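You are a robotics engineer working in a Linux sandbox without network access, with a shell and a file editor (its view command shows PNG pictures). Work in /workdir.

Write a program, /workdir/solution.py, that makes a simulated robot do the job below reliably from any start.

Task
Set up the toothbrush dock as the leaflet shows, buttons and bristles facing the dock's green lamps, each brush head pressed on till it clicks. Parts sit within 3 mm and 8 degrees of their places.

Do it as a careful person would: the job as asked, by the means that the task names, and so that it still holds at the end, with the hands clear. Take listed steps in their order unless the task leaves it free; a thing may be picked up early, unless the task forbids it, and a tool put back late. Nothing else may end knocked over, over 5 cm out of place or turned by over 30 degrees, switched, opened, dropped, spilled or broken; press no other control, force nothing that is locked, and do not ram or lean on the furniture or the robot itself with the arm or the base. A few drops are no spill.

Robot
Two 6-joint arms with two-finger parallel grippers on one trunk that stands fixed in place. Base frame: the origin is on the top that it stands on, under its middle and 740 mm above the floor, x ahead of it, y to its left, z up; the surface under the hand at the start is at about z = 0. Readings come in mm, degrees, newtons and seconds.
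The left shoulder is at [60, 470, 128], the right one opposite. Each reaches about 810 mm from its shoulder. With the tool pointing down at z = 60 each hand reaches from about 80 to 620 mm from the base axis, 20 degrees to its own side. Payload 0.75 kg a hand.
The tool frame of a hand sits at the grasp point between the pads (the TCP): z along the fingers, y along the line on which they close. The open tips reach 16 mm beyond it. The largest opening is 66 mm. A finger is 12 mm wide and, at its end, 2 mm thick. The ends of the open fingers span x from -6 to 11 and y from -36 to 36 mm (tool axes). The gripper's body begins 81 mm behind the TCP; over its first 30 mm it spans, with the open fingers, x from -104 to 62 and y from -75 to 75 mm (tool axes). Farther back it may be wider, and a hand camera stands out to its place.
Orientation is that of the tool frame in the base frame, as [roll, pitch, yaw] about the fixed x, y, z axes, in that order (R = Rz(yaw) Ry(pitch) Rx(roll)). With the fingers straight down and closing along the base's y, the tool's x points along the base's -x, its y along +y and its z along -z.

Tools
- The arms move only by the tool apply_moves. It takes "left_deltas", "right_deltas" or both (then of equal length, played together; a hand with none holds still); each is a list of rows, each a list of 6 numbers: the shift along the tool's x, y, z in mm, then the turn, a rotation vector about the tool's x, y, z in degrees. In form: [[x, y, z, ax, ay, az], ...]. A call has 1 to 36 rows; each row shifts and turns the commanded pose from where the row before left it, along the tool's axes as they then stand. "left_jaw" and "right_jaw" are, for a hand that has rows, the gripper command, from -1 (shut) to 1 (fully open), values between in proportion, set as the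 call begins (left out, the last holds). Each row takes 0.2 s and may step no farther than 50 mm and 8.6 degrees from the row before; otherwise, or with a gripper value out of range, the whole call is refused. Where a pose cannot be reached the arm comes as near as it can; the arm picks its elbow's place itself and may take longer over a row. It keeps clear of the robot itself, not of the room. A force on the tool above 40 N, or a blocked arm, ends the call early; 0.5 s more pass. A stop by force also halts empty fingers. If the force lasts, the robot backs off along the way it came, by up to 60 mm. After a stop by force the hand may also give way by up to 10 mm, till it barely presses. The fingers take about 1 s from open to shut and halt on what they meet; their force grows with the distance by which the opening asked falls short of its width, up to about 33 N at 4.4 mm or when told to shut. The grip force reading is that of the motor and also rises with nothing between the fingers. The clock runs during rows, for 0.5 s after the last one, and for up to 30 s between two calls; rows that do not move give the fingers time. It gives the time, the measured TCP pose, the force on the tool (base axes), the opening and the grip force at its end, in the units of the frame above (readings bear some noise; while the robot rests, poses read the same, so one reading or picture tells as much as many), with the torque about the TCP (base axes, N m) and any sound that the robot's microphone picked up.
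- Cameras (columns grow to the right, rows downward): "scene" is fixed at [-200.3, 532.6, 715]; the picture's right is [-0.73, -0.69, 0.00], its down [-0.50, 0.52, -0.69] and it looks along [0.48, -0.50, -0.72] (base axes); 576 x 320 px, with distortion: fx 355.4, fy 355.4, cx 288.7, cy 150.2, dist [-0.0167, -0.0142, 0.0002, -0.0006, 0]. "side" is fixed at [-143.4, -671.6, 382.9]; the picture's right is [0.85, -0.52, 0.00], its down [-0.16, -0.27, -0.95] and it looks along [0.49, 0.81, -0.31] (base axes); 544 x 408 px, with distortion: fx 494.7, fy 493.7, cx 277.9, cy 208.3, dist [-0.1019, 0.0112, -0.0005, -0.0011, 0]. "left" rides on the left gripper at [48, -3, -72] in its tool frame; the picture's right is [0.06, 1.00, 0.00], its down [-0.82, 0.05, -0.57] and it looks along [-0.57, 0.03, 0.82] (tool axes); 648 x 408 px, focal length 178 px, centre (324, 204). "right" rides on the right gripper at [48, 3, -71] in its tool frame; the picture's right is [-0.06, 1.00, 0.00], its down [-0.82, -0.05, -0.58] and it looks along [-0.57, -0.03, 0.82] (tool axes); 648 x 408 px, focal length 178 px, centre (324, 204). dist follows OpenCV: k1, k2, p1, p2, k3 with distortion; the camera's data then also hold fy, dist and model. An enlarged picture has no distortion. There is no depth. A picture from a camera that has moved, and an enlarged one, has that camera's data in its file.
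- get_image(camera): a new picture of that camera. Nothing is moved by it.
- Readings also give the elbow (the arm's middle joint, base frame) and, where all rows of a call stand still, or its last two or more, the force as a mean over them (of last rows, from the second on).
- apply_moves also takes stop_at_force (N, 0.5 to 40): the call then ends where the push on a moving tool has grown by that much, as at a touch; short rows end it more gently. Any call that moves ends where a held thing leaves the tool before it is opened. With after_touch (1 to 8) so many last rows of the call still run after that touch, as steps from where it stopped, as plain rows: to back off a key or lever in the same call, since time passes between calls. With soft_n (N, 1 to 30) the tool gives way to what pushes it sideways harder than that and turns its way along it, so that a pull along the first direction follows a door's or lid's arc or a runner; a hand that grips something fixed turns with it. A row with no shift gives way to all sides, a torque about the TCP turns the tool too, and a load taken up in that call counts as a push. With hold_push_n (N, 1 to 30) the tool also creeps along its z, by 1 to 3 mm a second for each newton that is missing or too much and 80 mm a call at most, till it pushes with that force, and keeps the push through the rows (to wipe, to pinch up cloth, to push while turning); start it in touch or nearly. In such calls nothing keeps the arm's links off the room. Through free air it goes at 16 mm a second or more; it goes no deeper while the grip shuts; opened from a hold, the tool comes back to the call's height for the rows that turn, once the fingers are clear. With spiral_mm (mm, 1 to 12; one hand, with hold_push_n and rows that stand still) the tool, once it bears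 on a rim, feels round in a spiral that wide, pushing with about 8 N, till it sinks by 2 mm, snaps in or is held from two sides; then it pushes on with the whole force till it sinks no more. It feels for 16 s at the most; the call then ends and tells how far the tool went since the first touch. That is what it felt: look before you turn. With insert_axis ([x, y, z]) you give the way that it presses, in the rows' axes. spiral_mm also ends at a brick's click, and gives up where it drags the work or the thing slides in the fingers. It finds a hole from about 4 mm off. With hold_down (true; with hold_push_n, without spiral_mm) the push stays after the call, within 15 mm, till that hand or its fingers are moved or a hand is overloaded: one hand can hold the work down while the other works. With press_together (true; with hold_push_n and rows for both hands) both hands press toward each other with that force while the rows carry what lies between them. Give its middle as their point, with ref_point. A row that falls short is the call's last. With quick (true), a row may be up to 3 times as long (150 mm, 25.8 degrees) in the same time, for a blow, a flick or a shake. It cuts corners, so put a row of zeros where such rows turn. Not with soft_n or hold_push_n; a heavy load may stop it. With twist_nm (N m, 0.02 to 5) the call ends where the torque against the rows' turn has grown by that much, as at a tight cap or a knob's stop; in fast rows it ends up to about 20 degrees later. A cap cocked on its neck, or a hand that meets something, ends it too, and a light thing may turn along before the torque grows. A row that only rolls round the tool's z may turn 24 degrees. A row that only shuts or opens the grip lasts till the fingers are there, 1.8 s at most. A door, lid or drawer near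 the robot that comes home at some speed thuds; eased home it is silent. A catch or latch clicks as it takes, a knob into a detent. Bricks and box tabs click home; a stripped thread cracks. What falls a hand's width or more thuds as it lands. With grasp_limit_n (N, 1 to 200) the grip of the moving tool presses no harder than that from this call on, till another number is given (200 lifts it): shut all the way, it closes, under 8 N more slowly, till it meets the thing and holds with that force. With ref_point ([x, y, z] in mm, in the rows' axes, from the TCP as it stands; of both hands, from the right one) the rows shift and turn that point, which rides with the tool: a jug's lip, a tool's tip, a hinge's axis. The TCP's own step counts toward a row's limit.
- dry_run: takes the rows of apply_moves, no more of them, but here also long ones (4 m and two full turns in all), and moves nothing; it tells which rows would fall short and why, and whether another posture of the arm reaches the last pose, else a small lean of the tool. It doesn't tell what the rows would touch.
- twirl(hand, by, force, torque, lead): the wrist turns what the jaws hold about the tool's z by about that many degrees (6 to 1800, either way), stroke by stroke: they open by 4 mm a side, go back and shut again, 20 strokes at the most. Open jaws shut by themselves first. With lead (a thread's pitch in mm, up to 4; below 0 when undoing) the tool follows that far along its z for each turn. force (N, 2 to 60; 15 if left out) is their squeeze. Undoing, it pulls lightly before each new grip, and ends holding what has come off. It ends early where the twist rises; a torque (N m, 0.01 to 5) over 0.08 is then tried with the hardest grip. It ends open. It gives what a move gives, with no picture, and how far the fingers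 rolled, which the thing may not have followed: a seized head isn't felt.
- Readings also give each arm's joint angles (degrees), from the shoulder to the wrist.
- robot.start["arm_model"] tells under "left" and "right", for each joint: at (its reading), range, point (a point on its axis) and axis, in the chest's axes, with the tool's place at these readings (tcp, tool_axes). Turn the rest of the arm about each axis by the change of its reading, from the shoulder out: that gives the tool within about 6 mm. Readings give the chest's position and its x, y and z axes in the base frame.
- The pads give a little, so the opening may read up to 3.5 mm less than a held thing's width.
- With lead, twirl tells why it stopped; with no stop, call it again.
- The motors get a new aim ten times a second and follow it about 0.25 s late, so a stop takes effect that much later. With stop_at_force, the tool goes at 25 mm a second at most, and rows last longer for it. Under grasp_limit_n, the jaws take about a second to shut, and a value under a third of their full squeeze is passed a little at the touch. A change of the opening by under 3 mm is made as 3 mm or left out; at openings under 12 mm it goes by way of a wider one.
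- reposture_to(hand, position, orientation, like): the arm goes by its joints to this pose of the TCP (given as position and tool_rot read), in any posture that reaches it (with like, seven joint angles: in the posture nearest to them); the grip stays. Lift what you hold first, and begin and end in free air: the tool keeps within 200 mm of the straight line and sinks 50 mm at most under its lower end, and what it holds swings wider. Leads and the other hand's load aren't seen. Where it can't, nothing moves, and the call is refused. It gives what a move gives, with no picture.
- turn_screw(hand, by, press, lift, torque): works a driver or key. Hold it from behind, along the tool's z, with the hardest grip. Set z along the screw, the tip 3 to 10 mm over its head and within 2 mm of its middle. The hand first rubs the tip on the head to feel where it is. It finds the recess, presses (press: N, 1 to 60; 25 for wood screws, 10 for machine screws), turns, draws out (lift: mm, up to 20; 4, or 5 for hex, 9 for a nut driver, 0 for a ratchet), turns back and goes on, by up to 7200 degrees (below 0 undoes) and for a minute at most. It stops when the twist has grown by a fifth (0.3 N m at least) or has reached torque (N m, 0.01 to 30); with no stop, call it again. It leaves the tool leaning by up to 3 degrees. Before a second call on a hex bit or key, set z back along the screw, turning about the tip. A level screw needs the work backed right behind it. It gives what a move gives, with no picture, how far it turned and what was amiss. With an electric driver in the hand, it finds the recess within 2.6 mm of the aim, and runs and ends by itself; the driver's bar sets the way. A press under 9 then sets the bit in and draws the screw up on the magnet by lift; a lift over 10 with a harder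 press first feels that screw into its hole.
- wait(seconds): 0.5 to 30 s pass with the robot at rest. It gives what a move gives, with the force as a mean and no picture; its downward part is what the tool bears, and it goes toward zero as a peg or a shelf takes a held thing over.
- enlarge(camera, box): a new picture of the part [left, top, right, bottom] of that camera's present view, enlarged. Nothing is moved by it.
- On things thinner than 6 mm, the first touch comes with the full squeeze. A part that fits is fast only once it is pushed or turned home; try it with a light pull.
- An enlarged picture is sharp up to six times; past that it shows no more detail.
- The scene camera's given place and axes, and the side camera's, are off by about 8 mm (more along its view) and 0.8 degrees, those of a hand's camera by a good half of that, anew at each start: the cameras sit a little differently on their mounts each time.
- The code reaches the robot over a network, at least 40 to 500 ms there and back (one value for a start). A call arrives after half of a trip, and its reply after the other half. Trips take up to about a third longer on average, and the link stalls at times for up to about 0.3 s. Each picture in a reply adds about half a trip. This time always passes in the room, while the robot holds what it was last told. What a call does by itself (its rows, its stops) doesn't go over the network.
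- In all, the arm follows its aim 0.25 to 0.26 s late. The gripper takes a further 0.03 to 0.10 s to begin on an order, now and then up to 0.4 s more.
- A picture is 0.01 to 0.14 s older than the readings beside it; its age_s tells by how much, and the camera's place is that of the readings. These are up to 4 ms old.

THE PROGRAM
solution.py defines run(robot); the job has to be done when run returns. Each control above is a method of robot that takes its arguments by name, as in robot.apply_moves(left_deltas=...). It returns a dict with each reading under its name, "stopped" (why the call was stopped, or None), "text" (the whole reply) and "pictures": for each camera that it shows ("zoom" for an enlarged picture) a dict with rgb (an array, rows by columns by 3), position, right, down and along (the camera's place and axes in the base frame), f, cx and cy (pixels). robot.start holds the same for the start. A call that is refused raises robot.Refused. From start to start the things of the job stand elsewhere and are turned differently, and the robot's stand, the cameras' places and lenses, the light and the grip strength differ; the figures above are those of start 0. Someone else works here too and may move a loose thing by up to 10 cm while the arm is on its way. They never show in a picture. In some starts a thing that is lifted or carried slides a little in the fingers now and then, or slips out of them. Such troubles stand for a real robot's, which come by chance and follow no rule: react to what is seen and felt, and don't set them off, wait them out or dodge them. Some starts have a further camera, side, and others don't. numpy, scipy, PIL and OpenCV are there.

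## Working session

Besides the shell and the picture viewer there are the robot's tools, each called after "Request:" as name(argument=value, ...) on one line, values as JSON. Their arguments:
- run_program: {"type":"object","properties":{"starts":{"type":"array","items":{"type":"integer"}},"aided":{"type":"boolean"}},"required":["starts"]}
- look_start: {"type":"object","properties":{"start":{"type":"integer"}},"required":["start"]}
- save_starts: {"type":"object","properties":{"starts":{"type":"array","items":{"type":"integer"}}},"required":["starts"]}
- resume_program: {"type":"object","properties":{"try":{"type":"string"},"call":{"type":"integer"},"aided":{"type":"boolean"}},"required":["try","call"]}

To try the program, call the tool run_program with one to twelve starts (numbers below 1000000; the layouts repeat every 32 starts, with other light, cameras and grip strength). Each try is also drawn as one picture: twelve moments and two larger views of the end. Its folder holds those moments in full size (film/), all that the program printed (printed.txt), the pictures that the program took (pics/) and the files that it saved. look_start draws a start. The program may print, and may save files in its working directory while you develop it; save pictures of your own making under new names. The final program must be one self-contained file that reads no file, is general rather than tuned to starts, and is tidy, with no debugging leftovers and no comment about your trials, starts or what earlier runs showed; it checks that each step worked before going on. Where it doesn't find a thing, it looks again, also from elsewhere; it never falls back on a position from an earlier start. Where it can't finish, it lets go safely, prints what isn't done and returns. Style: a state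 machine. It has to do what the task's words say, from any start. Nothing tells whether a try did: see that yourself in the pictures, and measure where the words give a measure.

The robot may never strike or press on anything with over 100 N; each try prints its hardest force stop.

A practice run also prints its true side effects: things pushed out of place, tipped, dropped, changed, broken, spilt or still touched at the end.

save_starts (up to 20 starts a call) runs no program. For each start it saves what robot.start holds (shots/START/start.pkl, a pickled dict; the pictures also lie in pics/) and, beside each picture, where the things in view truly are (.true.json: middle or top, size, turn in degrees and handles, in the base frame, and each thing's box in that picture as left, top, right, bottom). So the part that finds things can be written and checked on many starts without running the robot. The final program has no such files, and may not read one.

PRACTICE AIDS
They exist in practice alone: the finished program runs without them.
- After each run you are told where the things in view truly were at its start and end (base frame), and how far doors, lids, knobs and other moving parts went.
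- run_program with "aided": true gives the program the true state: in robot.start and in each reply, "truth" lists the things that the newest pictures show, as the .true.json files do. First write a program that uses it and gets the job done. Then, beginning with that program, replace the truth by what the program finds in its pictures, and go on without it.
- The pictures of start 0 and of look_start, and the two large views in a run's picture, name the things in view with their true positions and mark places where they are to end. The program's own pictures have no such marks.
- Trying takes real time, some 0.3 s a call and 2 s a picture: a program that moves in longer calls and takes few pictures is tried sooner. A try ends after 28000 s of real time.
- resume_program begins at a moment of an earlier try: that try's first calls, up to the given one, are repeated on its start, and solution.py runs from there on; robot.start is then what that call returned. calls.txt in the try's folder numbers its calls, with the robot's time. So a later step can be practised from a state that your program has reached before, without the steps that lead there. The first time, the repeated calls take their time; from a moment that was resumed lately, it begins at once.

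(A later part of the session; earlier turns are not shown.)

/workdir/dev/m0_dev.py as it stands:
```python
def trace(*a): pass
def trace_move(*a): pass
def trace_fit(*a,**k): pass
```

```bash
cd /workdir/dev; ls; wc -l m*.py; cat m1_kin.py m2_shape.py
```

```text
build.py
dbg.py
dev_trace.py
ds.py
e1.py
e2.py
e3.py
e4.py
e5.py
e6.py
e7.py
ed.py
head.txt
heads.pkl
layouts.py
lg.sh
m0_dev.py
m1_kin.py
m2_shape.py
m3_edge.py
m4_parts.py
m5_arm.py
m6_space.py
m7_eyes.py
m8_job.py
mont.py
old_m1.py
old_m8.py
p1.py
p2.py
p3.py
probe2.py
probe_lib.py
rf.py
sm.sh
t1.py
t10.py
t11.py
t12.py
t13.py
t14.py
t15.py
t16.py
t17.py
t2.py
t3.py
t4.py
t5.py
t6.py
t7.py
t8.py
t9.py
vf.py
x1.py
x2.py
x3.py
     3 m0_dev.py
   183 m1_kin.py
   140 m2_shape.py
   181 m3_edge.py
   171 m4_parts.py
   210 m5_arm.py
   306 m6_space.py
   272 m7_eyes.py
   567 m8_job.py
    15 mont.py
  2048 total
import numpy as np  # BUILD-TOP
import cv2  # BUILD-TOP
from scipy.spatial.transform import Rotation  # BUILD-TOP
# ---------------------------------------------------------------- poses

EYE = np.eye(4)
UP = np.array([0.0, 0.0, 1.0])


def unit(v):
    v = np.asarray(v, float)
    return v / np.maximum(np.linalg.norm(v, axis=-1, keepdims=True), 1e-12)


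def wrap(angle):
    return (angle + 180.0) % 360.0 - 180.0


def ramp(x, lo, hi):
    return np.clip((x - lo) / (hi - lo), 0, 1)


def rot(vec):
    """Rotation matrix of a rotation vector in degrees."""
    return cv2.Rodrigues(np.radians(np.asarray(vec, float)))[0]


def spin(axis, angle):
    """Rotation matrices about the x, y or z axis (0, 1, 2) for any array of angles in degrees."""
    angle = np.radians(angle)
    i, j = (axis + 1) % 3, (axis + 2) % 3
    R = np.zeros(np.shape(angle) + (3, 3))
    R[..., axis, axis] = 1
    R[..., i, i] = R[..., j, j] = np.cos(angle)
    R[..., j, i], R[..., i, j] = np.sin(angle), -np.sin(angle)
    return R


def pose(p=(0, 0, 0), R=EYE[:3, :3]):
    T = np.zeros(np.broadcast_shapes(np.shape(p)[:-1], np.shape(R)[:-2]) + (4, 4))
    T[..., :3, :3], T[..., :3, 3], T[..., 3, 3] = R, p, 1
    return T


def upright(x, y, z, yaw):
    return pose((x, y, z), spin(2, yaw))


def inv(T):
    R = np.swapaxes(T[..., :3, :3], -1, -2)
    return pose(-(R @ T[..., :3, 3:])[..., 0], R)


def carry(T, points):
    points = np.asarray(points, float)
    if T.ndim == 2:
        return points @ T[:3, :3].T + T[:3, 3]
    return points @ np.swapaxes(T[..., :3, :3], -1, -2) + T[..., None, :3, 3]


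def shifted(T, d):
    return pose(T[..., :3, 3] + d, T[..., :3, :3])


def turned_about(T, point, R):
    return pose(point, R) @ pose(-np.asarray(point, float)) @ T


def step_of(v):
    """Pose of a shift (mm) and a rotation vector (degrees)."""
    return pose(v[:3], rot(v[3:6]))


def six(T):
    return np.concatenate([T[..., :3, 3], Rotation.from_matrix(T[..., :3, :3]).as_rotvec(degrees=True)], -1)


def yaw_of(T):
    return np.degrees(np.arctan2(T[1, 0] - T[0, 1], T[0, 0] + T[1, 1]))


def lean_of(T):
    return np.degrees(np.arccos(np.clip(T[2, 2], -1, 1)))


def swing(a, b):
    """Shortest rotation that takes direction a to direction b."""
    axis = np.cross(unit(a), unit(b))
    return rot(unit(axis) * np.degrees(np.arctan2(np.linalg.norm(axis), unit(a) @ unit(b))))


def tool_down(heading, tilt=0.0):
    """Fingers down, camera side towards `heading`; a positive tilt swings the fingers to the camera side."""
    return spin(2, heading) @ spin(0, 180.0) @ spin(1, tilt)


def adjoint(T):
    """Carries a small step given in the axes of T into the axes of the frame that T is given in."""
    R, (x, y, z) = T[:3, :3], T[:3, 3]
    A = np.zeros((6, 6))
    A[:3, :3] = A[3:, 3:] = R
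    A[:3, 3:] = np.radians(np.array([[0, -z, y], [z, 0, -x], [-y, x, 0]]) @ R)
    return A


def spread_of(*sigmas):
    return np.diag(np.square(np.array(sigmas, float)))


def moved_spread(T, cov):
    A = adjoint(T)
    return A @ cov @ A.T


def mesh(*axes):
    """All combinations of the values on each axis, one flat array an axis."""
    return [a.ravel() for a in np.meshgrid(*[np.asarray(a, float) for a in axes], indexing="ij")]


# ---------------------------------------------------------------- arm kinematics

SHOULDER = {"left": np.array([60.0, 470.0, 128.0]), "right": np.array([60.0, -470.0, 128.0])}
UPPER_ARM, ELBOW_OFFSET, FOREARM, HAND = 300.0, 59.55, 300.0, 199.7
Q_LOW = np.array([-76.0, -70.0, 14.0, -120.0, 14.0, -172.0])
Q_HIGH = np.array([76.0, 68.0, 160.0, 120.0, 124.0, 172.0])


def chain(side, q):
    """Tool pose, a point on each joint's axis, and the axes, for joint angles in degrees."""
    q = np.asarray(q, float)
    R, p = np.broadcast_to(np.eye(3), q.shape[:-1] + (3, 3)), np.broadcast_to(SHOULDER[side], q.shape[:-1] + (3,))
    points, axes = [], []
    links = ((0, 0, 0), (ELBOW_OFFSET, 0, UPPER_ARM), (0, 0, FOREARM), (0, 0, 0), (0, 0, 0), (0, 0, HAND))
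    for joint, (axis, link) in enumerate(zip((2, 1, 1, 2, 1, 2), links)):
        points.append(p)
        axes.append(R[..., axis])
        R = R @ spin(axis, q[..., joint])
        p = p + R @ np.array(link, float)
    return pose(p, R), np.stack(points, -2), np.stack(axes, -2)


def fk(side, q):
    return chain(side, q)[0]


def jacobian(side, q, point):
    """Shift (mm) and turn (degrees) of a point that rides on the tool, in base axes, per degree of each joint."""
    _, points, axes = chain(side, q)
    return np.vstack([np.radians(np.cross(axes, point - points)).T, axes.T])


def ik(side, T):
    """Joint angles with the elbow up and the wrist bent down; not a number beyond the arm's length."""
    w = T[..., :3, 3] - HAND * T[..., :3, 2] - SHOULDER[side]
    upper, span = np.hypot(UPPER_ARM, ELBOW_OFFSET), np.linalg.norm(w, axis=-1)
    span = np.where((span > 60) & (span < upper + FOREARM - 0.01), span, np.nan)
    slope = np.arctan2(np.hypot(w[..., 0], w[..., 1]), w[..., 2])
    first = slope - np.arccos((upper ** 2 + span ** 2 - FOREARM ** 2) / (2 * upper * span))
    second = slope + np.arccos((FOREARM ** 2 + span ** 2 - upper ** 2) / (2 * FOREARM * span))
    turn, lift = np.arctan2(w[..., 1], w[..., 0]), first - np.arctan2(ELBOW_OFFSET, UPPER_ARM)
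    M = spin(1, -np.degrees(second)) @ spin(2, -np.degrees(turn)) @ T[..., :3, :3]
    return np.degrees(np.stack([turn, lift, second - lift, np.arctan2(M[..., 1, 2], M[..., 0, 2]),
                                np.arccos(np.clip(M[..., 2, 2], -1, 1)), np.arctan2(M[..., 2, 1], -M[..., 2, 0])], -1))


def joint_room(q):
    """Degrees left to the nearest working limit of a joint, or till the wrist is too near the turret's axis."""
    lift, fore = np.radians(q[..., 1]), np.radians(q[..., 1] + q[..., 2])
    out = UPPER_ARM * np.sin(lift) + ELBOW_OFFSET * np.cos(lift) + FOREARM * np.sin(fore)
    return np.nan_to_num(np.minimum(np.minimum(q - Q_LOW, Q_HIGH - q).min(-1), (out - 100) / 8), nan=-90.0)


def weight_torques(side, q):
    """Rough torque (N m) of the arm's own weight about each joint."""
    T, points, axes = chain(side, q)
    torque = np.zeros(np.shape(q))
    for mass, centre, joints in ((0.8, points[..., 1:3, :].mean(-2), 2), (0.7, points[..., 2:4, :].mean(-2), 3),
                                 (0.9, T[..., :3, 3] - 115 * T[..., :3, 2], 6)):
        lever = centre[..., None, :] - points[..., :joints, :]
        torque[..., :joints] += (np.cross(lever, -0.00981 * mass * UP) * axes[..., :joints, :]).sum(-1)
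    return torque


from m1_kin import *  # BUILD-DROP
from scipy.spatial import ConvexHull  # BUILD-TOP
# ---------------------------------------------------------------- shapes

WHITE, BLACK, SLATE, STEEL, WOOD, PINK, TEAL, YELLOW, GREEN, ORANGE, LAMP, BUTTON, SHADED = range(13)


def box_corners(size, centre):
    signs = np.array([[a, b, c] for a in (-1, 1) for b in (-1, 1) for c in (-1, 1)])
    return signs * np.asarray(size, float) / 2 + centre


class Shape:
    """A rigid thing: the outlines that it shows to a camera and the solids that block a view."""

    def __init__(self, plain=False):
        self.plain = plain               # of one colour, so that only its outer contour shows
        self.edges = np.zeros((0, 15))   # point, tangent, two face normals, fillet radius, stuff, marking
        self.skin = np.zeros((0, 9))     # round surfaces: centre, axis, radius, slope, stuff
        self.hulls, self.cones, self.corners = [], [], np.zeros((0, 3))
        self.bore = None                 # radius, lower and upper end of a hole along z
        self.cover = self                # the shape with which it hides other things

    def _add(self, p, t, n1, n2, fillet, stuff, marking):
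        cols = [np.broadcast_to(np.asarray(v, float), p.shape) for v in (p, unit(t), unit(n1), unit(n2))]
        self.edges = np.vstack([self.edges, np.hstack(cols + [np.tile([fillet, stuff, marking], (len(p), 1))])])
        return self

    def line(self, a, b, n1, n2, stuff, gap, fillet=0.0, marking=False):
        """Edge between two faces; a marking lies on face n1 and has its outside towards n2."""
        a, b = np.asarray(a, float), np.asarray(b, float)
        n = max(2, int(round(np.linalg.norm(b - a) / gap)))
        return self._add(a + np.outer((np.arange(n) + 0.5) / n, b - a), b - a, n1, n2, fillet, stuff, marking)

    def circle(self, radius, z, n1, n2, stuff, count, fillet=0.0, marking=False, frame=EYE):
        """Round edge about the frame's z; its face normals are given as (radial, axial)."""
        a = (np.arange(count) + 0.5) * 2 * np.pi / count
        R = frame[:3, :3]
        out, axis = np.column_stack([np.cos(a), np.sin(a), 0 * a]) @ R.T, R[:, 2]
        return self._add(frame[:3, 3] + radius * out + z * axis, np.cross(axis, out),
                         n1[0] * out + n1[1] * axis, n2[0] * out + n2[1] * axis, fillet, stuff, marking)

    def patch(self, size, frame, stuff, gap, hollow=False):
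        """Rectangular marking in the frame's x-y plane; a hollow one has the stuff around it."""
        pts = carry(frame, [[a * size[0] / 2, b * size[1] / 2, 0] for a, b in ((-1, -1), (1, -1), (1, 1), (-1, 1))])
        for a, b in zip(pts, np.roll(pts, -1, 0)):
            self.line(a, b, frame[:3, 2], np.cross(a - b if hollow else b - a, frame[:3, 2]), stuff, gap, marking=True)
        return self

    def solid(self, points):
        planes = np.unique(ConvexHull(points).equations.round(5), axis=0)
        self.hulls.append(planes)
        self.corners = np.vstack([self.corners, points])
        return self

    def box(self, size, centre, stuff, gap, fillet=0.0, solid=True):
        half, axes = np.asarray(size, float) / 2 - fillet, np.eye(3)
        for k in range(3):
            i, j = (k + 1) % 3, (k + 2) % 3
            for si in (-1, 1):
                for sj in (-1, 1):
                    mid = np.asarray(centre) + si * half[i] * axes[i] + sj * half[j] * axes[j]
                    self.line(mid - half[k] * axes[k], mid + half[k] * axes[k], si * axes[i], sj * axes[j], stuff, gap, fillet)
        if solid:
            self.solid(box_corners(np.asarray(size) - 0.6 * fillet, centre))
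        return self

    def turned(self, profile, stuff, gap, count=24, frame=EYE, solid=True):
        """Body of revolution about the frame's z; the profile runs upwards as (radius, z)."""
        profile = np.asarray(profile, float)
        normals = [(0, -1)] + [tuple(unit([z1 - z0, r0 - r1])) for (r0, z0), (r1, z1) in zip(profile, profile[1:])] + [(0, 1)]
        for (r, z), n1, n2 in zip(profile, normals, normals[1:]):
            self.circle(r, z, n1, n2, stuff, count, frame=frame)
            self.corners = np.vstack([self.corners, carry(frame, box_corners((2 * r, 2 * r, 0), (0, 0, z))[::2])])
        for (r0, z0), (r1, z1) in zip(profile, profile[1:]):
            n = int(round((z1 - z0) / gap))
            for k in (np.arange(n) + 0.5) / max(n, 1):
                centre = carry(frame, (0, 0, z0 + k * (z1 - z0)))
                self.skin = np.vstack([self.skin, np.r_[centre, frame[:3, 2], r0 + k * (r1 - r0), (r1 - r0) / (z1 - z0), stuff]])
            if solid:
                self.cones.append((inv(frame), r0, z0, r1, z1))
        return self

    def outline(self, eye):
        """Points of the visible outline, the outward normals of their sight planes, and the stuff inside."""
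        p, t, n1, n2 = (self.edges[:, k:k + 3] for k in (0, 3, 6, 9))
        fillet, stuff, marking = self.edges[:, 12:].T
        v = eye - p
        v = v - t * (v * t).sum(1, keepdims=True)
        dist, v = np.linalg.norm(v, axis=1), unit(v)
        m = np.cross(t, v)
        m *= np.where((m * np.where(marking[:, None] > 0, n2, n1 + n2)).sum(1) < 0, -1, 1)[:, None]
        sine = np.clip(fillet / np.maximum(dist, 1e-6), 0, 1)
        m = m * np.sqrt(1 - sine ** 2)[:, None] + v * sine[:, None]
        f1, f2 = (v * n1).sum(1) - sine, (v * n2).sum(1) - sine
        seen = np.where(marking > 0, f1 > 0.08, f1 * f2 < 0)
        points, normals, stuffs = [(p + fillet[:, None] * m)[seen]], [m[seen]], [stuff[seen]]
        if len(self.skin):
            c, axis, r, slope = self.skin[:, :3], self.skin[:, 3:6], self.skin[:, 6], self.skin[:, 7]
            along = ((eye - c) * axis).sum(1)
            aside = eye - c - axis * along[:, None]
            cosine = (r + slope * along) / np.maximum(np.linalg.norm(aside, axis=1), 1e-6)
            seen, cosine = np.abs(cosine) < 0.95, np.clip(cosine, -1, 1)[:, None]
            for sign in (-1, 1):
                out = unit(aside) * cosine + sign * np.cross(axis, unit(aside)) * np.sqrt(1 - cosine ** 2)
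                points.append((c + r[:, None] * out)[seen])
                normals.append(unit(out - slope[:, None] * axis)[seen])
                stuffs.append(self.skin[seen, 8])
        points, normals, stuffs = np.vstack(points), np.vstack(normals), np.concatenate(stuffs).astype(int)
        depth = -200.0 if self.plain else 1.5
        free = ~self.blocks(eye, points + 0.35 * normals + depth * unit(eye - points), -0.1)
        return points[free], normals[free], stuffs[free]

    def blocks(self, eye, points, margin):
        """Which lines of sight from the eye to these points pass through the thing, grown by a margin."""
        hit = np.zeros(len(points), bool)
        for planes in self.hulls:
            start, rate = planes[:, :3] @ eye + planes[:, 3] - margin, (points - eye) @ planes[:, :3].T
            cut = -start / np.where(np.abs(rate) < 1e-9, 1e-9, rate)
            hit |= np.where(rate < -1e-9, cut, 0).max(1, initial=0) < np.where(rate >= -1e-9, cut, 1).min(1, initial=1)
        for back, r0, z0, r1, z1 in self.cones:
            e = carry(back, eye)
            d = carry(back, points) - e
            dz = np.where(np.abs(d[:, 2]) < 1e-9, 1e-9, d[:, 2])
            grow = max(margin, 0)
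            ta, tb = (z0 - grow - e[2]) / dz, (z1 + grow - e[2]) / dz
            lo, hi = np.maximum(np.minimum(ta, tb), 0), np.minimum(np.maximum(ta, tb), 1)
            k = (r1 - r0) / (z1 - z0 + 2 * grow)
            ra, rb = r0 + margin + k * (e[2] - z0 + grow), k * dz
            A, B = d[:, 0] ** 2 + d[:, 1] ** 2 - rb ** 2, d[:, :2] @ e[:2] - ra * rb
            nearest = np.clip(-B / np.where(np.abs(A) < 1e-9, 1e-9, A), lo, hi)
            depth = np.min([A * t * t + 2 * B * t for t in (lo, hi, nearest)], 0) + e[0] ** 2 + e[1] ** 2 - ra ** 2
            hit |= (lo < hi) & (depth < 0)
        if self.bore:
            d = points - eye
            ends = eye + d * np.clip((np.array(self.bore[1:])[:, None] - eye[2]) / (d[:, 2] + 1e-9), 0, 1)[..., None]
            hit &= np.linalg.norm(ends[..., :2], axis=-1).max(0) > self.bore[0] - margin
        return hit
```

```bash
cd /workdir/dev; cat m3_edge.py m4_parts.py
```

```text
from m2_shape import *  # BUILD-DROP
from scipy.ndimage import gaussian_filter1d  # BUILD-TOP
# ---------------------------------------------------------------- pictures and edge fitting

HUES = {WOOD: (37, 5, 0.28), PINK: (-15, 16, 0.22), TEAL: (178, 16, 0.3), YELLOW: (49, 7, 0.52),   # hue, its range, least vividness
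        GREEN: (125, 22, 0.36), ORANGE: (22, 7, 0.62), LAMP: (150, 22, 0.2)}
EDGE_BIAS = 1.9       # pixels; neighbouring edge points err together, so each counts for little
MOST_SURPRISE = 7.0   # standard deviations by which a fit may lie off its guess


class Picture:
    """A picture, white-balanced, with its camera's pose in whatever frame the things in it are sought."""

    def __init__(self, data):
        self.rgb = self.raw = np.asarray(data["rgb"], np.float32)
        self.f, self.centre = float(data["f"]), np.array([data["cx"], data["cy"]]) - 0.5
        self.size = np.array(self.raw.shape[1::-1])
        u, _, vt = np.linalg.svd(np.column_stack([data["right"], data["down"], data["along"]]))
        self.given = pose(data["position"], u @ vt)
        self.camera = self.given
        self.arm, self.q, self.opening = None, None, None   # the arm that took it, as it then stood

    def project(self, points):
        c = carry(inv(self.camera), points)
        return self.centre + self.f * c[..., :2] / np.maximum(c[..., 2:], 1.0)

    def rays(self, uv):
        uv = (np.atleast_2d(uv) - self.centre) / self.f
        return unit(np.column_stack([uv, np.ones(len(uv))])) @ self.camera[:3, :3].T

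    def at_height(self, uv, z):
        d = self.rays(uv)
        return self.camera[:3, 3] + d * ((z - self.camera[2, 3]) / np.minimum(d[:, 2], -1e-3))[:, None]

    def holds(self, uv, border=2):
        return ((uv > border) & (uv < self.size - 1 - border)).all(-1)

    def colours(self, uv):
        uv = np.asarray(uv, np.float32)
        return cv2.remap(self.rgb, uv[..., 0], uv[..., 1], cv2.INTER_LINEAR, borderMode=cv2.BORDER_REPLICATE)


def saturation(rgb):
    return np.ptp(rgb, axis=-1) / (rgb.max(-1) + 12)


def vividness(rgb):
    """Saturation that stays high where a bright colour is washed out by glare."""
    return np.ptp(rgb, axis=-1) / np.minimum(rgb.max(-1) + 12, 165)


def hue_match(rgb, stuff):
    r, g, b = np.moveaxis(rgb, -1, 0)
    middle, width, _ = HUES[stuff]
    return ramp(np.abs(wrap(np.degrees(np.arctan2(np.sqrt(3) * (g - b), 2 * r - g - b)) - middle)), width + 8, width)


def likeness(rgb, stuff):
    """How well colours fit a stuff, from 0 to 1."""
    top, sat = rgb.max(-1), saturation(rgb)
    if stuff not in HUES:
        warm = (rgb[..., 0] - rgb[..., 2]) / (top + 12)
        if stuff == WHITE:
            return ramp(sat, 0.36, 0.2) * ramp(top, 50, 90)
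        if stuff == SHADED:
            return ramp(sat, 0.36, 0.2) * ramp(top, 15, 35)
        if stuff == BLACK:
            return ramp(warm, 0.3, 0.14) * ramp(top, 150, 100) * ramp(sat, 0.45, 0.3)
        if stuff == STEEL:
            return ramp(sat, 0.6, 0.4)
        return ramp(warm, 0.16, 0.04) * ramp(sat, 0.42, 0.3)
    weakest = HUES[stuff][2]
    return hue_match(rgb, stuff) * ramp(vividness(rgb), weakest - 0.12, weakest)


def find_edges(pic, uv, normal, stuff, reach, keep=3):
    """The best few edges along each normal: their offsets in pixels and their merits."""
    offsets = np.arange(-reach - 5, reach + 6)
    along = np.column_stack([-normal[:, 1], normal[:, 0]])
    grid = uv[:, None] + offsets[None, :, None] * normal[:, None]
    profile = np.mean([pic.colours(grid + k * along[:, None]) for k in (-2, -1, 0, 1, 2)], 0)
    slope = gaussian_filter1d(profile, 1.0, axis=1, order=1)
    inside = (np.roll(profile, 2, 1) + np.roll(profile, 3, 1)) / 2
    outside = (np.roll(profile, -2, 1) + np.roll(profile, -3, 1)) / 2
    strength = np.linalg.norm(slope, axis=2)
    merit = 1 - np.exp(-np.maximum(strength - 1.0, 0) / (3 + 0.04 * np.minimum(inside.max(2), outside.max(2))))
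    for kind in np.unique(stuff):
        rows = stuff == kind
        a, b = inside[rows], outside[rows]
        fits = likeness(a, kind)
        if kind == WHITE:
            fits *= np.maximum(ramp(a.min(2) - b.min(2), 0, 0.12 * a.min(2) + 8), ramp(saturation(b) - saturation(a), 0.05, 0.2))
        elif kind == SHADED:
            contrast = np.log((a.mean(2) + 10) / (b.mean(2) + 10))
            fits *= np.maximum(np.maximum(ramp(contrast, 0, 0.15), 0.7 * ramp(-contrast, 0.1, 0.5)), ramp(saturation(b) - saturation(a), 0.05, 0.2))
        elif kind in (BLACK, BUTTON):
            fits = np.maximum(fits * ramp(b.max(2) - a.max(2), -4, 10), ramp(b.max(2) / (a.max(2) + 5), 1.35, 1.8) * ramp(a.max(2), 125, 95))
        elif kind == SLATE:
            fits *= 1 - 0.8 * likeness(b, kind) * ramp(np.abs(a.max(2) - b.max(2)), 70, 35)
        elif kind != STEEL:
            paler = ramp(vividness(a) - vividness(b), 0.02, 0.16)
            fits = hue_match(a, kind) * ramp(vividness(a) / HUES[kind][2], 0.5, 0.8) * np.maximum(paler, 1 - 0.8 * hue_match(b, kind))
        merit[rows] *= fits
    before, after = np.roll(strength, 1, 1), np.roll(strength, -1, 1)
    merit *= (strength >= before) & (strength > after) & (np.abs(offsets) <= reach) & pic.holds(grid, 3)
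    best = np.argsort(-merit, 1)[:, :keep]
    fine = offsets + np.clip(0.5 * (before - after) / np.minimum(before - 2 * strength + after, -1e-6), -0.5, 0.5)
    return np.take_along_axis(fine, best, 1), np.take_along_axis(merit, best, 1)


def sight_lines(pic, shape, T, others=(), margin=1.5):
    """A thing's unhidden outline in a picture: pixels, normals, stuff, and pixels moved per step of its pose."""
    M = inv(pic.camera) @ T
    points, normals, stuff = shape.outline(inv(M)[:3, 3])
    c = carry(M, points)
    uv = pic.centre + pic.f * c[:, :2] / np.maximum(c[:, 2:], 1.0)
    ok = (c[:, 2] > 12) & pic.holds(uv, 4)
    for other, place in others:
        if ok.any():
            back = inv(place)
            ok[ok] = ~other.cover.blocks(carry(back, pic.camera[:3, 3]), carry(back @ T, points[ok]), margin)
    points, normals, stuff, c, uv = points[ok], normals[ok], stuff[ok], c[ok], uv[ok]
    flat = (normals @ M[:3, :3].T)[:, :2]
    scale = pic.f / (c[:, 2] * np.linalg.norm(flat, axis=1))
    return uv, unit(flat), stuff, np.hstack([normals, np.radians(np.cross(points, normals))]) * scale[:, None]


class Fit:
    """A pose found in pictures, the information that the edges gave about it, and the share of outline found."""

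    def __init__(self, T, info, share=0.0, count=0, miss=9.0, surprise=0.0):
        self.T, self.info, self.count, self.miss, self.surprise = T, info, count, miss, surprise
        self.share = share if surprise < MOST_SURPRISE else 0.0
        self.merit = self.share - 0.15 * miss - 0.004 * surprise ** 2


def fit_pose(pics, shape, T, cov, others=(), start=None, rounds=5, margin=1.5):
    """Fits a shape's outline to the edges in pictures, given a prior pose and its covariance in the shape's axes."""
    prior, weight = T, np.linalg.inv(cov)
    T, spread = (T, cov) if start is None else (start, cov / 5)
    fit = Fit(T, np.zeros((6, 6)))
    for turn in range(rounds):
        rows, found, merits = [], [], []
        for pic in pics:
            uv, normal, stuff, J = sight_lines(pic, shape, T, others, margin)
            if len(uv):
                doubt = np.sqrt(np.einsum("ij,jk,ik->i", J, spread, J))
                offsets, merit = find_edges(pic, uv, normal, stuff, int(np.clip(2.5 * np.percentile(doubt, 85) + 3, 4, 70)))
                rows.append(J), found.append(offsets), merits.append(merit)
        if sum(map(len, rows)) < 8:
            return fit
        J, found, merits = np.vstack(rows), np.vstack(found), np.vstack(merits)
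        doubt = np.sqrt(np.einsum("ij,jk,ik->i", J, spread, J))
        away, step = six(inv(prior) @ T), np.zeros(6)
        for shrink in (1.5, 1.0, 0.7, 0.5, 0.35, 0.25, 0.17, 0.12):
            width = np.maximum(doubt * shrink, 0.7)[:, None]
            miss = found - (J @ step)[:, None]
            vote = merits * np.exp(-0.5 * (miss / width) ** 2)
            vote /= vote.sum(1, keepdims=True) + 0.08
            vote /= width ** 2 + EDGE_BIAS ** 2
            info = (J * vote.sum(1, keepdims=True)).T @ J
            step = np.linalg.solve(info + weight, J.T @ (vote * found).sum(1) - weight @ away)
        T = T @ step_of(step)
        miss = np.where(merits > 0.15, np.abs(found - (J @ step)[:, None]), 99).min(1)
        good, away = miss < 1.5, six(inv(prior) @ T)
        fit = Fit(T, info, good.mean(), good.sum(), np.sqrt(np.mean(miss[good] ** 2)) if good.any() else 9.0, np.sqrt(away @ weight @ away))
        spread = spread * 0.12
        if turn >= 1 and np.percentile(doubt, 85) < 6 and np.abs(J @ step).max() < 1.0:
            break
    return fit


def best_fit(pics, shape, priors, others):
    """The best fit from several prior poses; while it is poor, it is begun again from scattered poses."""
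    fit, (T, cov) = max(((fit_pose(pics, shape, *prior, others), prior) for prior in priors), key=lambda pair: pair[0].merit)
    steps = np.random.default_rng(0).multivariate_normal(np.zeros(6), cov, 4)
    for step in np.vstack([steps, -steps]):
        if fit.share > 0.88:
            break
        fit = max(fit, fit_pose(pics, shape, T, cov, others, T @ step_of(step)), key=lambda fit: fit.merit)
    return fit
from m3_edge import *  # BUILD-DROP
# ---------------------------------------------------------------- the things of the job (mm; buttons, bristles and lamps face -y)

FACING_FRONT = spin(0, 90.0)
DOCK_TOP, POST_PITCH, POST_Y, POST_TOP = 24.0, 60.0, 5.4, 42.0
TRAY_FLOOR = 4.0
SHOULDER_TOP, COLLAR_TOP, SHAFT_TOP = 140.2, 149.3, 175.0
BRUSHES = ((PINK, YELLOW), (BLACK, GREEN), (TEAL, ORANGE))   # handle and ring, from the left as the lamps face you
COLOUR_NAMES = {PINK: "pink", BLACK: "black", TEAL: "teal", YELLOW: "yellow", GREEN: "green", ORANGE: "orange"}


def dock_shape():
    shape = Shape().box((200, 85, 22), (0, 0, DOCK_TOP - 11), WHITE, 4, 6.55)
    for k in (-1, 0, 1):
        shape.patch((15.8, 3.84), pose((k * POST_PITCH, -31, DOCK_TOP + 0.2)), LAMP, 1.5)
    return shape


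def tray_shape():
    shape = Shape().box((172, 56, 16), (0, 0, 8), SLATE, 4, 1.0, solid=False).patch((166.7, 50.7), pose((0, 0, 15.55)), WHITE, 4, hollow=True)
    for k in (-1, 0, 1):
        shape.circle(5.45, TRAY_FLOOR, (0, 1), (-1, 0), SLATE, 28, marking=True, frame=pose((k * POST_PITCH, 0, 0)))
    for k in (-1, 1):
        shape.solid(box_corners((171.4, 1.9, 15.4), (0, k * 26.75, 8))).solid(box_corners((1.9, 55.4, 15.4), (k * 84.75, 0, 8)))
    shape.cover = Shape().solid(box_corners((172, 56, 16), (0, 0, 8)))
    return shape


def handle_shape(colour):
    shape = Shape().turned([(12.0, 0), (13.9, 3), (13.9, 30), (14.0, 60), (13.9, 90), (13.25, 115), (11.85, 139), (10.6, SHOULDER_TOP)], colour, 2.5, 32)
    shape.turned([(6.55, SHOULDER_TOP), (6.55, COLLAR_TOP - 1.1), (5.45, COLLAR_TOP)], WHITE, 1.7)
    shape.turned([(2.04, COLLAR_TOP), (2.04, SHAFT_TOP - 0.6), (1.44, SHAFT_TOP)], STEEL, 1.7, 12)
    shape.box((10.55, 5, 61.5), (0, -12, 81.3), WHITE, 2, 0.8)
    return shape.circle(4.55, 15.1, (0, 1), (1, 0), BUTTON, 16, marking=True, frame=pose((0, 0, 100.3), FACING_FRONT))


def ring_shape(colour):
    shape = Shape().turned([(11.05, 0), (11.5, 0.45), (11.5, 8.55), (11.05, 9)], colour, 1.6, 56)
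    shape.bore = radius, low, high = 6.92, 0.85, 8.15
    shape.circle(radius + low, 9, (0, 1), (-1, 1), colour, 40)
    return shape.circle(radius, high, (-1, 1), (-1, 0), colour, 40).circle(radius, low, (-1, 0), (-1, -1), colour, 40)


def head_shape():
    shape = Shape(plain=True).turned([(7.7, 0), (7.7, 5), (7.52, 13), (6.8, 23), (5.73, 34), (4.25, 46), (3.55, 55), (3.6, 64)], SHADED, 2)
    cup = pose((0, 0, 69.5), FACING_FRONT)
    return shape.turned([(4.4, -3.6), (6.55, -1.5), (6.55, 3.9)], SHADED, 1.3, frame=cup).turned([(6.0, 3.9), (6.0, 11.35)], SHADED, 1.3, frame=cup)


def finger_shape(width):
    """Both fingers in the tool's frame at an opening."""
    shape = Shape()
    for s in (-1, 1):
        y = s * (width / 2 - 0.08)
        front, back, outer = np.array([8.6, y, 16]), np.array([-1.4, y, 16]), np.array([8.6, y + s * 1.75, 16])
        rise_front, rise_back = np.array([0.201, s * 0.448, -1]), np.array([-0.359, s * 0.101, -1])
        shape.line(outer + rise_front, outer + 22 * rise_front, (1, 0, -0.3), (0, s, 1), BLACK, 0.7, marking=True)
        shape.line(front - (0.7, 0, 0), back + (0.7, 0, 0), (0, -s * 0.3, -1), (0, -s, 1), BLACK, 0.4, marking=True)
        shape.line(back + rise_back, back + 40 * rise_back, (1, 0, 0), (-0.3, -s, 0), BLACK, 1.2, marking=True)
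    return shape


def finger_hull(width, side):
    return np.array([(x, side * (width / 2 + y), 16 - up) for up in (0, 85)
                     for x in (-1.4 - 0.36 * up, 8.6 + 0.2 * up) for y in (0.1 * up, 1.75 + 0.45 * up)])


def finger_cover(width):
    """What the fingers hide from the hand's camera, in the tool's frame."""
    return Shape().solid(finger_hull(width, -1)).solid(finger_hull(width, 1))


def balls_along(a, b, radius, count):
    return np.column_stack([np.linspace(a, b, count), np.full(count, radius)])


def around(radius, heights, count):
    a, z = mesh(np.arange(count) * 2 * np.pi / count, heights)
    return np.column_stack([radius * np.cos(a), radius * np.sin(a), z])


def slab_probes(size, z):
    """Points on a flat thing and points just beside it."""
    x, y = mesh(np.linspace(-1, 1, 8) * (size[0] / 2 - 9), np.linspace(-1, 1, 3) * (size[1] / 2 - 9))
    inner = np.column_stack([x, y, 0 * x + z])
    x, y = np.hstack([mesh(np.linspace(-0.85, 0.85, 7), (-1, 1)), mesh((-1, 1), np.linspace(-0.6, 0.6, 4))])
    return inner, np.column_stack([x * (size[0] / 2 + 14), y * (size[1] / 2 + 14), 0 * x + size[2] / 2])


class Thing:
    """Something on the table: how it looks, the room it takes (boxes, rods and balls) and where it is."""

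    def __init__(self, name, kind, shape, stuff, size, probes, boxes=None, rods=(), balls=np.zeros((0, 4))):
        self.name, self.kind, self.shape, self.stuff, self.size = name, kind, shape, stuff, np.array(size, float)
        self.inner, self.outer = probes
        self.middle = self.size * UP / 2
        self.boxes = [(pose(self.middle), self.size / 2)] if boxes is None else boxes
        self.rods, self.balls = rods, balls
        self.T = None          # pose, while it is known
        self.was = None        # its pose before it was lost
        self.rests_on = None   # the thing that carries it, if it isn't the table
        self.mark = None       # its number in the calibration
        self.last_view = None  # the arm that last measured it, and its joint angles then
        self.holder = None     # the holder that it comes in
        self.slots = []        # of a holder: where its parts stand

    @property
    def top(self):
        return self.size[2] + (5.0 if self.was is None else self.was[2, 3])


def make_dock():
    size = (200, 85, DOCK_TOP)
    posts = [((k * POST_PITCH, POST_Y, 20), (k * POST_PITCH, POST_Y, POST_TOP - 4.5), 4.5) for k in (-1, 0, 1)]
    return Thing("dock", "dock", dock_shape(), WHITE, size, slab_probes(size, DOCK_TOP), rods=posts)


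def make_tray():
    size = (172, 56, 16)
    x, y = mesh(np.linspace(-78, 78, 9), (-20, 0, 20))
    walls = [(pose((0, k * 26.8, 8)), np.array([86, 1.2, 8])) for k in (-1, 1)] + [(pose((k * 84.8, 0, 8)), np.array([1.2, 28, 8])) for k in (-1, 1)]
    return Thing("drip tray", "tray", tray_shape(), SLATE, size, slab_probes(size, 8), walls, balls=np.column_stack([x, y, 0 * x + 8, 0 * x + 8]))


def make_handle(colour):
    probes = around(3, np.linspace(22, 130, 8), 2), np.vstack([around(26, (40, 85, 125), 6), around(4, (-22, 172), 3)])
    return Thing(COLOUR_NAMES[colour] + " handle", "handle", handle_shape(colour), colour, (28, 28, SHAFT_TOP), probes, [],
                 [((0, 0, 14), (0, 0, 128), 14), ((0, 0, 140), (0, 0, 170), 5)], balls_along((0, 0, 14), (0, 0, 130), 14, 8))


def make_ring(colour):
    return Thing(COLOUR_NAMES[colour] + " ring", "ring", ring_shape(colour), colour, (23, 23, 9), (around(9.2, [6], 10), around(21, [4], 10)), [],
                 [((0, 0, -2), (0, 0, -1), 11.5)], np.column_stack([around(7, [4.5], 6), np.full(6, 4.5)]))


def make_head(number):
    probes = around(1, np.linspace(5, 70, 9), 2), np.vstack([around(18, (10, 35, 60), 6), around(3, (-13, 90), 3)])
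    return Thing(f"brush head {number}", "head", head_shape(), WHITE, (15.4, 15.4, 76), probes, [],
                 [((0, 0, 8), (0, 0, 60), 7.5), ((0, 0, 69), (0, -5, 69), 7.5)], balls_along((0, 0, 8), (0, -2, 68), 8, 5))


def make_holder(name, size, pitch, level, peg_top=0.0):
    holder = Thing(name, "holder", Shape().box(size, (0, 0, size[2] / 2), WOOD, 4, 1.0), WOOD, size, slab_probes(size, size[2]),
                   rods=[((k * pitch, 0, 0), (k * pitch, 0, peg_top - 2), 2) for k in (-1, 0, 1) if peg_top])
    holder.slots = [pose((k * pitch, 0, level)) for k in (-1, 0, 1)]
    return holder


def make_holders():
    return make_holder("handle block", (200, 56, 24), 65, 5), make_holder("peg board", (170, 50, 12), 55, 12, 28)


def make_leaflet():
    face = pose((0, -48, 132.5), spin(0, 90 - np.degrees(np.arctan2(96, 265))))
    shape = Shape().patch((420, 282), face, WHITE, 8).solid(np.array([(x, y, z) for x in (-210, 210) for y, z in ((-95, 0), (96, 0), (0, 264))]))
    x, y = mesh(np.linspace(-198, 198, 9), (-130, -90, -30, 40))
    inner = carry(face, np.column_stack([x, y, 0 * x]))
    x, y = np.hstack([mesh(np.linspace(-200, 200, 9), [-162]), mesh((-232, 232), (-135, -115, -95, -70))])
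    boxes = [(face @ pose((0, 0, -10)), np.array([210, 141, 10])), (pose((0, 48, 132.5)), np.array([210, 48, 132.5]))]
    return Thing("leaflet", "leaflet", shape, WHITE, (420, 193, 265), (inner, carry(face, np.column_stack([x, y, 0 * x]))), boxes)


def make_pole():
    """The pole between the arms, which is part of the robot."""
    foot, knee = np.array([0.0, 0, 108]), np.array([-156.0, -5, 573])
    shape = Shape().turned([(52, 0), (52, 112)], BLACK, 200, 4).turned([(25, 0), (25, 490)], BLACK, 900, 4, pose(foot, swing(UP, knee - foot)))
    pole = Thing("pole", "pole", shape, BLACK, (330, 104, 580), (None, None), [], [((0, 0, 0), (0, 0, 66), 54), (foot, knee, 28)])
    pole.T = EYE
    return pole
```

```bash
cd /workdir/dev; cat m5_arm.py
```

```text
from m4_parts import *  # BUILD-DROP
from m0_dev import *  # BUILD-DROP
# ---------------------------------------------------------------- arms and their calibration

PLAY = np.array([0.1, 0.75, 0.38, 0.28, 0.38, 0.16])        # degrees by which a moving joint trails its command
STIFFNESS = np.array([0.75, 4.6, 3.9, 0.7, 0.65, 0.2])      # N m per degree
CAMERA_MOUNT = {"left": step_of([47.4, -2.8, -72.35, -28.1, -26.45, 83.66]), "right": step_of([47.35, 2.9, -70.9, -26.87, -28.54, 90.22])}
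ARM_DOUBT = np.array([4, 4, 4, 0.5, 0.5, 0.5] + [2.2] * 6 + [0.01, 0.15, 0.15, 0.3, 0.3, 0.01] + [5, 5, 5, 0.4, 0.4, 0.4])
CAMERA_NOISE = spread_of(0.5, 0.5, 0.5, 0.12, 0.12, 0.12)
FULL_OPENING = 66.0


class Interrupted(Exception):
    """A move ended before its last row, or the thing in the hand is gone."""


class Arm:
    """An arm: where its fingers and camera truly are, and moves that allow for the play in its joints."""

    def __init__(self, robot, side):
        self.robot, self.side = robot, side
        self.eye = CAMERA_MOUNT[side]   # the camera, seen from the fingers
        self.set_errors(np.zeros(len(ARM_DOUBT)))
        self.load, self.in_hand, self.held_width = None, None, 0.0
        self.heard_click = False
        self.take(robot.start)
        self.resync()

    def set_errors(self, errors):
        """Errors of the base's pose, the joints' zeros, their sag under weight, and the camera's mount."""
        self.errors = errors
        self.base = pose(SHOULDER[self.side]) @ step_of(errors[:6]) @ pose(-SHOULDER[self.side])
        self.wrist = CAMERA_MOUNT[self.side] @ step_of(errors[18:])

    def bent(self, q):
        return q + self.errors[6:12] + self.errors[12:18] * weight_torques(self.side, q)

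    def camera_at(self, q):
        return self.base @ fk(self.side, self.bent(q)) @ self.wrist

    def tool_at(self, q):
        return self.camera_at(q) @ inv(self.eye)

    def joints_for(self, T):
        q = ik(self.side, inv(self.base) @ T @ self.eye @ inv(self.wrist)) - self.errors[6:12]
        return q - self.errors[12:18] * weight_torques(self.side, q)

    def camera_rates(self, q):
        """How the camera's pose, in its own axes, changes with each of the errors."""
        camera = fk(self.side, self.bent(q)) @ self.wrist
        joints = adjoint(pose(R=camera[:3, :3].T)) @ jacobian(self.side, self.bent(q), camera[:3, 3])
        return np.hstack([adjoint(inv(camera) @ pose(SHOULDER[self.side])), joints, joints * weight_torques(self.side, q), np.eye(6)])

    @property
    def tool(self):
        return self.tool_at(self.q)

    @property
    def dropped(self):
        return self.load is not None and self.opening < self.held_width - max(1.5, 0.35 * self.held_width)

    def take(self, reply):
        turn = Rotation.from_euler("xyz", reply[self.side + "_tool_rot"], degrees=True)
        self.q = ik(self.side, pose(reply[self.side + "_position"], turn.as_matrix()))
        self.opening = float(reply[self.side + "_gripper_width"])
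        self.force = np.array(reply[self.side + "_force"], float)
        if self.load:
            self.load.T = self.tool @ self.in_hand
        self.heard_click |= any("heard" in line and ("snap" in line or "click" in line) for line in reply["text"].splitlines())

    def resync(self):
        """Takes the command to stand where the arm does."""
        self.command, self.goal, self.lead = self.q.copy(), self.q.copy(), np.zeros(6)

    def send(self, commands, opening=None, **options):
        """Plays a list of joint commands as rows."""
        rows = []
        for command in commands:
            whole = six(inv(fk(self.side, self.command)) @ fk(self.side, command))
            parts = 1 + int(max(np.linalg.norm(whole[:3]) / 45, np.linalg.norm(whole[3:]) / 8.2))
            poses = fk(self.side, np.linspace(self.command, command, parts + 1))
            rows += six(inv(poses[:-1]) @ poses[1:]).tolist()
            self.command = np.array(command)
        if opening is not None:
            options[self.side + "_jaw"] = float(np.clip(2 * opening / FULL_OPENING - 1, -1, 1))
        for first in range(0, len(rows), 36):
            reply = self.robot.apply_moves(**{self.side + "_deltas": rows[first:first + 36]}, **options)
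            self.take(reply)
            trace_move(self, reply, len(rows))  # DEV
            if reply["stopped"] or "out of reach" in reply["text"]:
                self.resync()
                raise Interrupted(reply["stopped"] or "a pose was out of reach")
            if self.dropped:
                self.goal = self.command - self.lead
                raise Interrupted("the fingers are empty")

    def follow(self, path, pace=30.0, push=0.0, **options):
        """Goes through a list of joint angles at so many mm a row, each joint led by its play."""
        commands = []
        for q in path:
            ends = fk(self.side, np.linspace(self.goal, q, 5))
            steps = six(inv(ends[:-1]) @ ends[1:])
            length = max(np.linalg.norm(steps[:, :3], axis=1).sum() / pace, np.linalg.norm(steps[:, 3:], axis=1).sum() / min(7.0, pace / 2))
            for point in np.linspace(self.goal, q, 2 + int(length))[1:]:
                self.lead = np.clip(self.lead + 10 * (point - self.goal), -PLAY, PLAY)
                self.goal = point
                commands.append(point + self.lead + push)
        self.send(commands + commands[-1:], **options)

    def learn_offset(self, gain):
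        """After a move through free air, what is left of the way shows where the command truly stands."""
        self.command = self.command - gain * np.clip(self.goal - self.q, -1.5, 1.5)

    def travel(self, path, pace=30.0, **options):
        self.follow(path, pace, **options)
        self.learn_offset(0.5)

    def slide(self, *ends, pace=15.0, **options):
        """Takes the tool along straight ways from the last goal through these poses."""
        poses = [self.tool_at(self.goal)]
        for end in ends:
            way = six(inv(poses[-1]) @ end)
            count = 1 + int(max(np.linalg.norm(way[:3]) / (0.95 * pace), np.linalg.norm(way[3:]) / 6))
            poses += [poses[-1] @ step_of(way * k / count) for k in range(1, count + 1)]
        path = self.joints_for(np.array(poses[1:]))
        if joint_room(path).min() < -0.4:
            raise Interrupted("the way is out of reach")
        self.follow(path, pace, **options)

    def settle(self, T, tolerance, point=(0, 0, 0), tries=4, rise=10.0):
        """Comes to rest at a pose from above, every joint leaning the way that it will go on; the miss counts at a point of the tool."""
        q, above = self.joints_for(np.array([T, shifted(T, rise * UP)]))
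        if joint_room(np.array([q, above])).min() < -0.4:
            raise Interrupted("the place is out of reach")
        way = np.where(q < above, -1, 1) * np.maximum(np.abs(q - above), 0.25)
        for attempt in range(tries):
            self.follow([q - way, q], 6.0)
            miss = np.r_[carry(self.tool, point) - carry(T, point), six(self.tool @ inv(T))[3:]]
            trace("settle", miss, self.goal - self.q)  # DEV
            if max(np.linalg.norm(miss[:2]), abs(miss[2]) / 3, np.linalg.norm(miss[3:])) < tolerance:
                return
            if attempt < tries - 1:
                self.learn_offset(0.7 if attempt == 0 else 0.45)

    def yielding(self, force, point):
        """How far the joints' commands must lie ahead for the tool to push with this force at a point."""
        return np.degrees(jacobian(self.side, self.q, point)[:3].T @ force) / 1000 / STIFFNESS

    def relax(self):
        """Brings the command back to where the arm stands, so that it stops pressing."""
        self.goal, self.lead = self.q.copy(), np.zeros(6)
        self.send(list(np.linspace(self.command, self.goal, 3)[1:]))

    def set_opening(self, opening, **options):
        self.send([self.command] * 5, opening, **options)


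class Calibration:
    """Fits the errors of both arms, and the places of the things that they saw, to all sightings at once."""

    def __init__(self, arms):
        self.arms, self.marks, self.sightings = arms, [], []
        self.cov = np.diag(np.tile(ARM_DOUBT ** 2, len(arms)))

    def _rates(self, arm, q, seen, mark):
        rates = np.zeros((6, len(self.arms) * len(ARM_DOUBT) + 3 * len(self.marks)))
        first = self.arms.index(arm) * len(ARM_DOUBT)
        rates[:, first:first + len(ARM_DOUBT)] = adjoint(inv(seen)) @ arm.camera_rates(q)
        if mark is not None:
            first = len(self.arms) * len(ARM_DOUBT) + 3 * mark
            rates[:, first:first + 3] = -np.eye(6)[:, [0, 1, 5]]
        return rates

    def doubt(self, arm, q, T, mark=None, last_view=None):
        """Covariance, in a thing's axes, of where it appears to this arm's camera, given its mark or its last view."""
        seen = inv(arm.camera_at(q)) @ T
        rates = self._rates(arm, q, seen, mark)
        if mark is None and last_view:
            rates -= self._rates(*last_view, inv(last_view[0].camera_at(last_view[1])) @ T, None)
        return rates @ self.cov @ rates.T + 2 * moved_spread(inv(seen), CAMERA_NOISE)

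    def add(self, arm, q, fit, mark=None):
        """Takes in the sighting of a thing that stands on the table, and returns the number of its mark."""
        seen = inv(arm.camera_at(q)) @ fit.T
        if mark is None:
            mark = len(self.marks)
            self.marks.append(upright(*fit.T[:2, 3], 0, yaw_of(fit.T)))
        info = fit.info / 1.5
        weight = info @ np.linalg.inv(np.eye(6) + moved_spread(inv(seen), CAMERA_NOISE) @ info)
        self.sightings.append((arm, q, seen, (weight + weight.T) / 2, mark))
        for _ in range(3):
            self._improve()
        return mark

    def _improve(self):
        errors = np.concatenate([arm.errors for arm in self.arms] + [np.zeros(3 * len(self.marks))])
        prior = np.concatenate([np.tile(ARM_DOUBT ** -2, len(self.arms)), np.full(3 * len(self.marks), 1e-6)])
        normal, pull = np.diag(prior), prior * errors
        for arm, q, seen, weight, mark in self.sightings:
            miss, rates = six(inv(self.marks[mark]) @ arm.camera_at(q) @ seen), self._rates(arm, q, seen, mark)
            normal += rates.T @ weight @ rates
            pull += rates.T @ weight @ miss
        self.cov = np.linalg.inv(normal)
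        errors -= self.cov @ pull
        for k, arm in enumerate(self.arms):
            arm.set_errors(errors[k * len(ARM_DOUBT):(k + 1) * len(ARM_DOUBT)])
        for k, (x, y, yaw) in enumerate(errors[len(self.arms) * len(ARM_DOUBT):].reshape(-1, 3)):
            self.marks[k] = self.marks[k] @ upright(x, y, 0, yaw)
```

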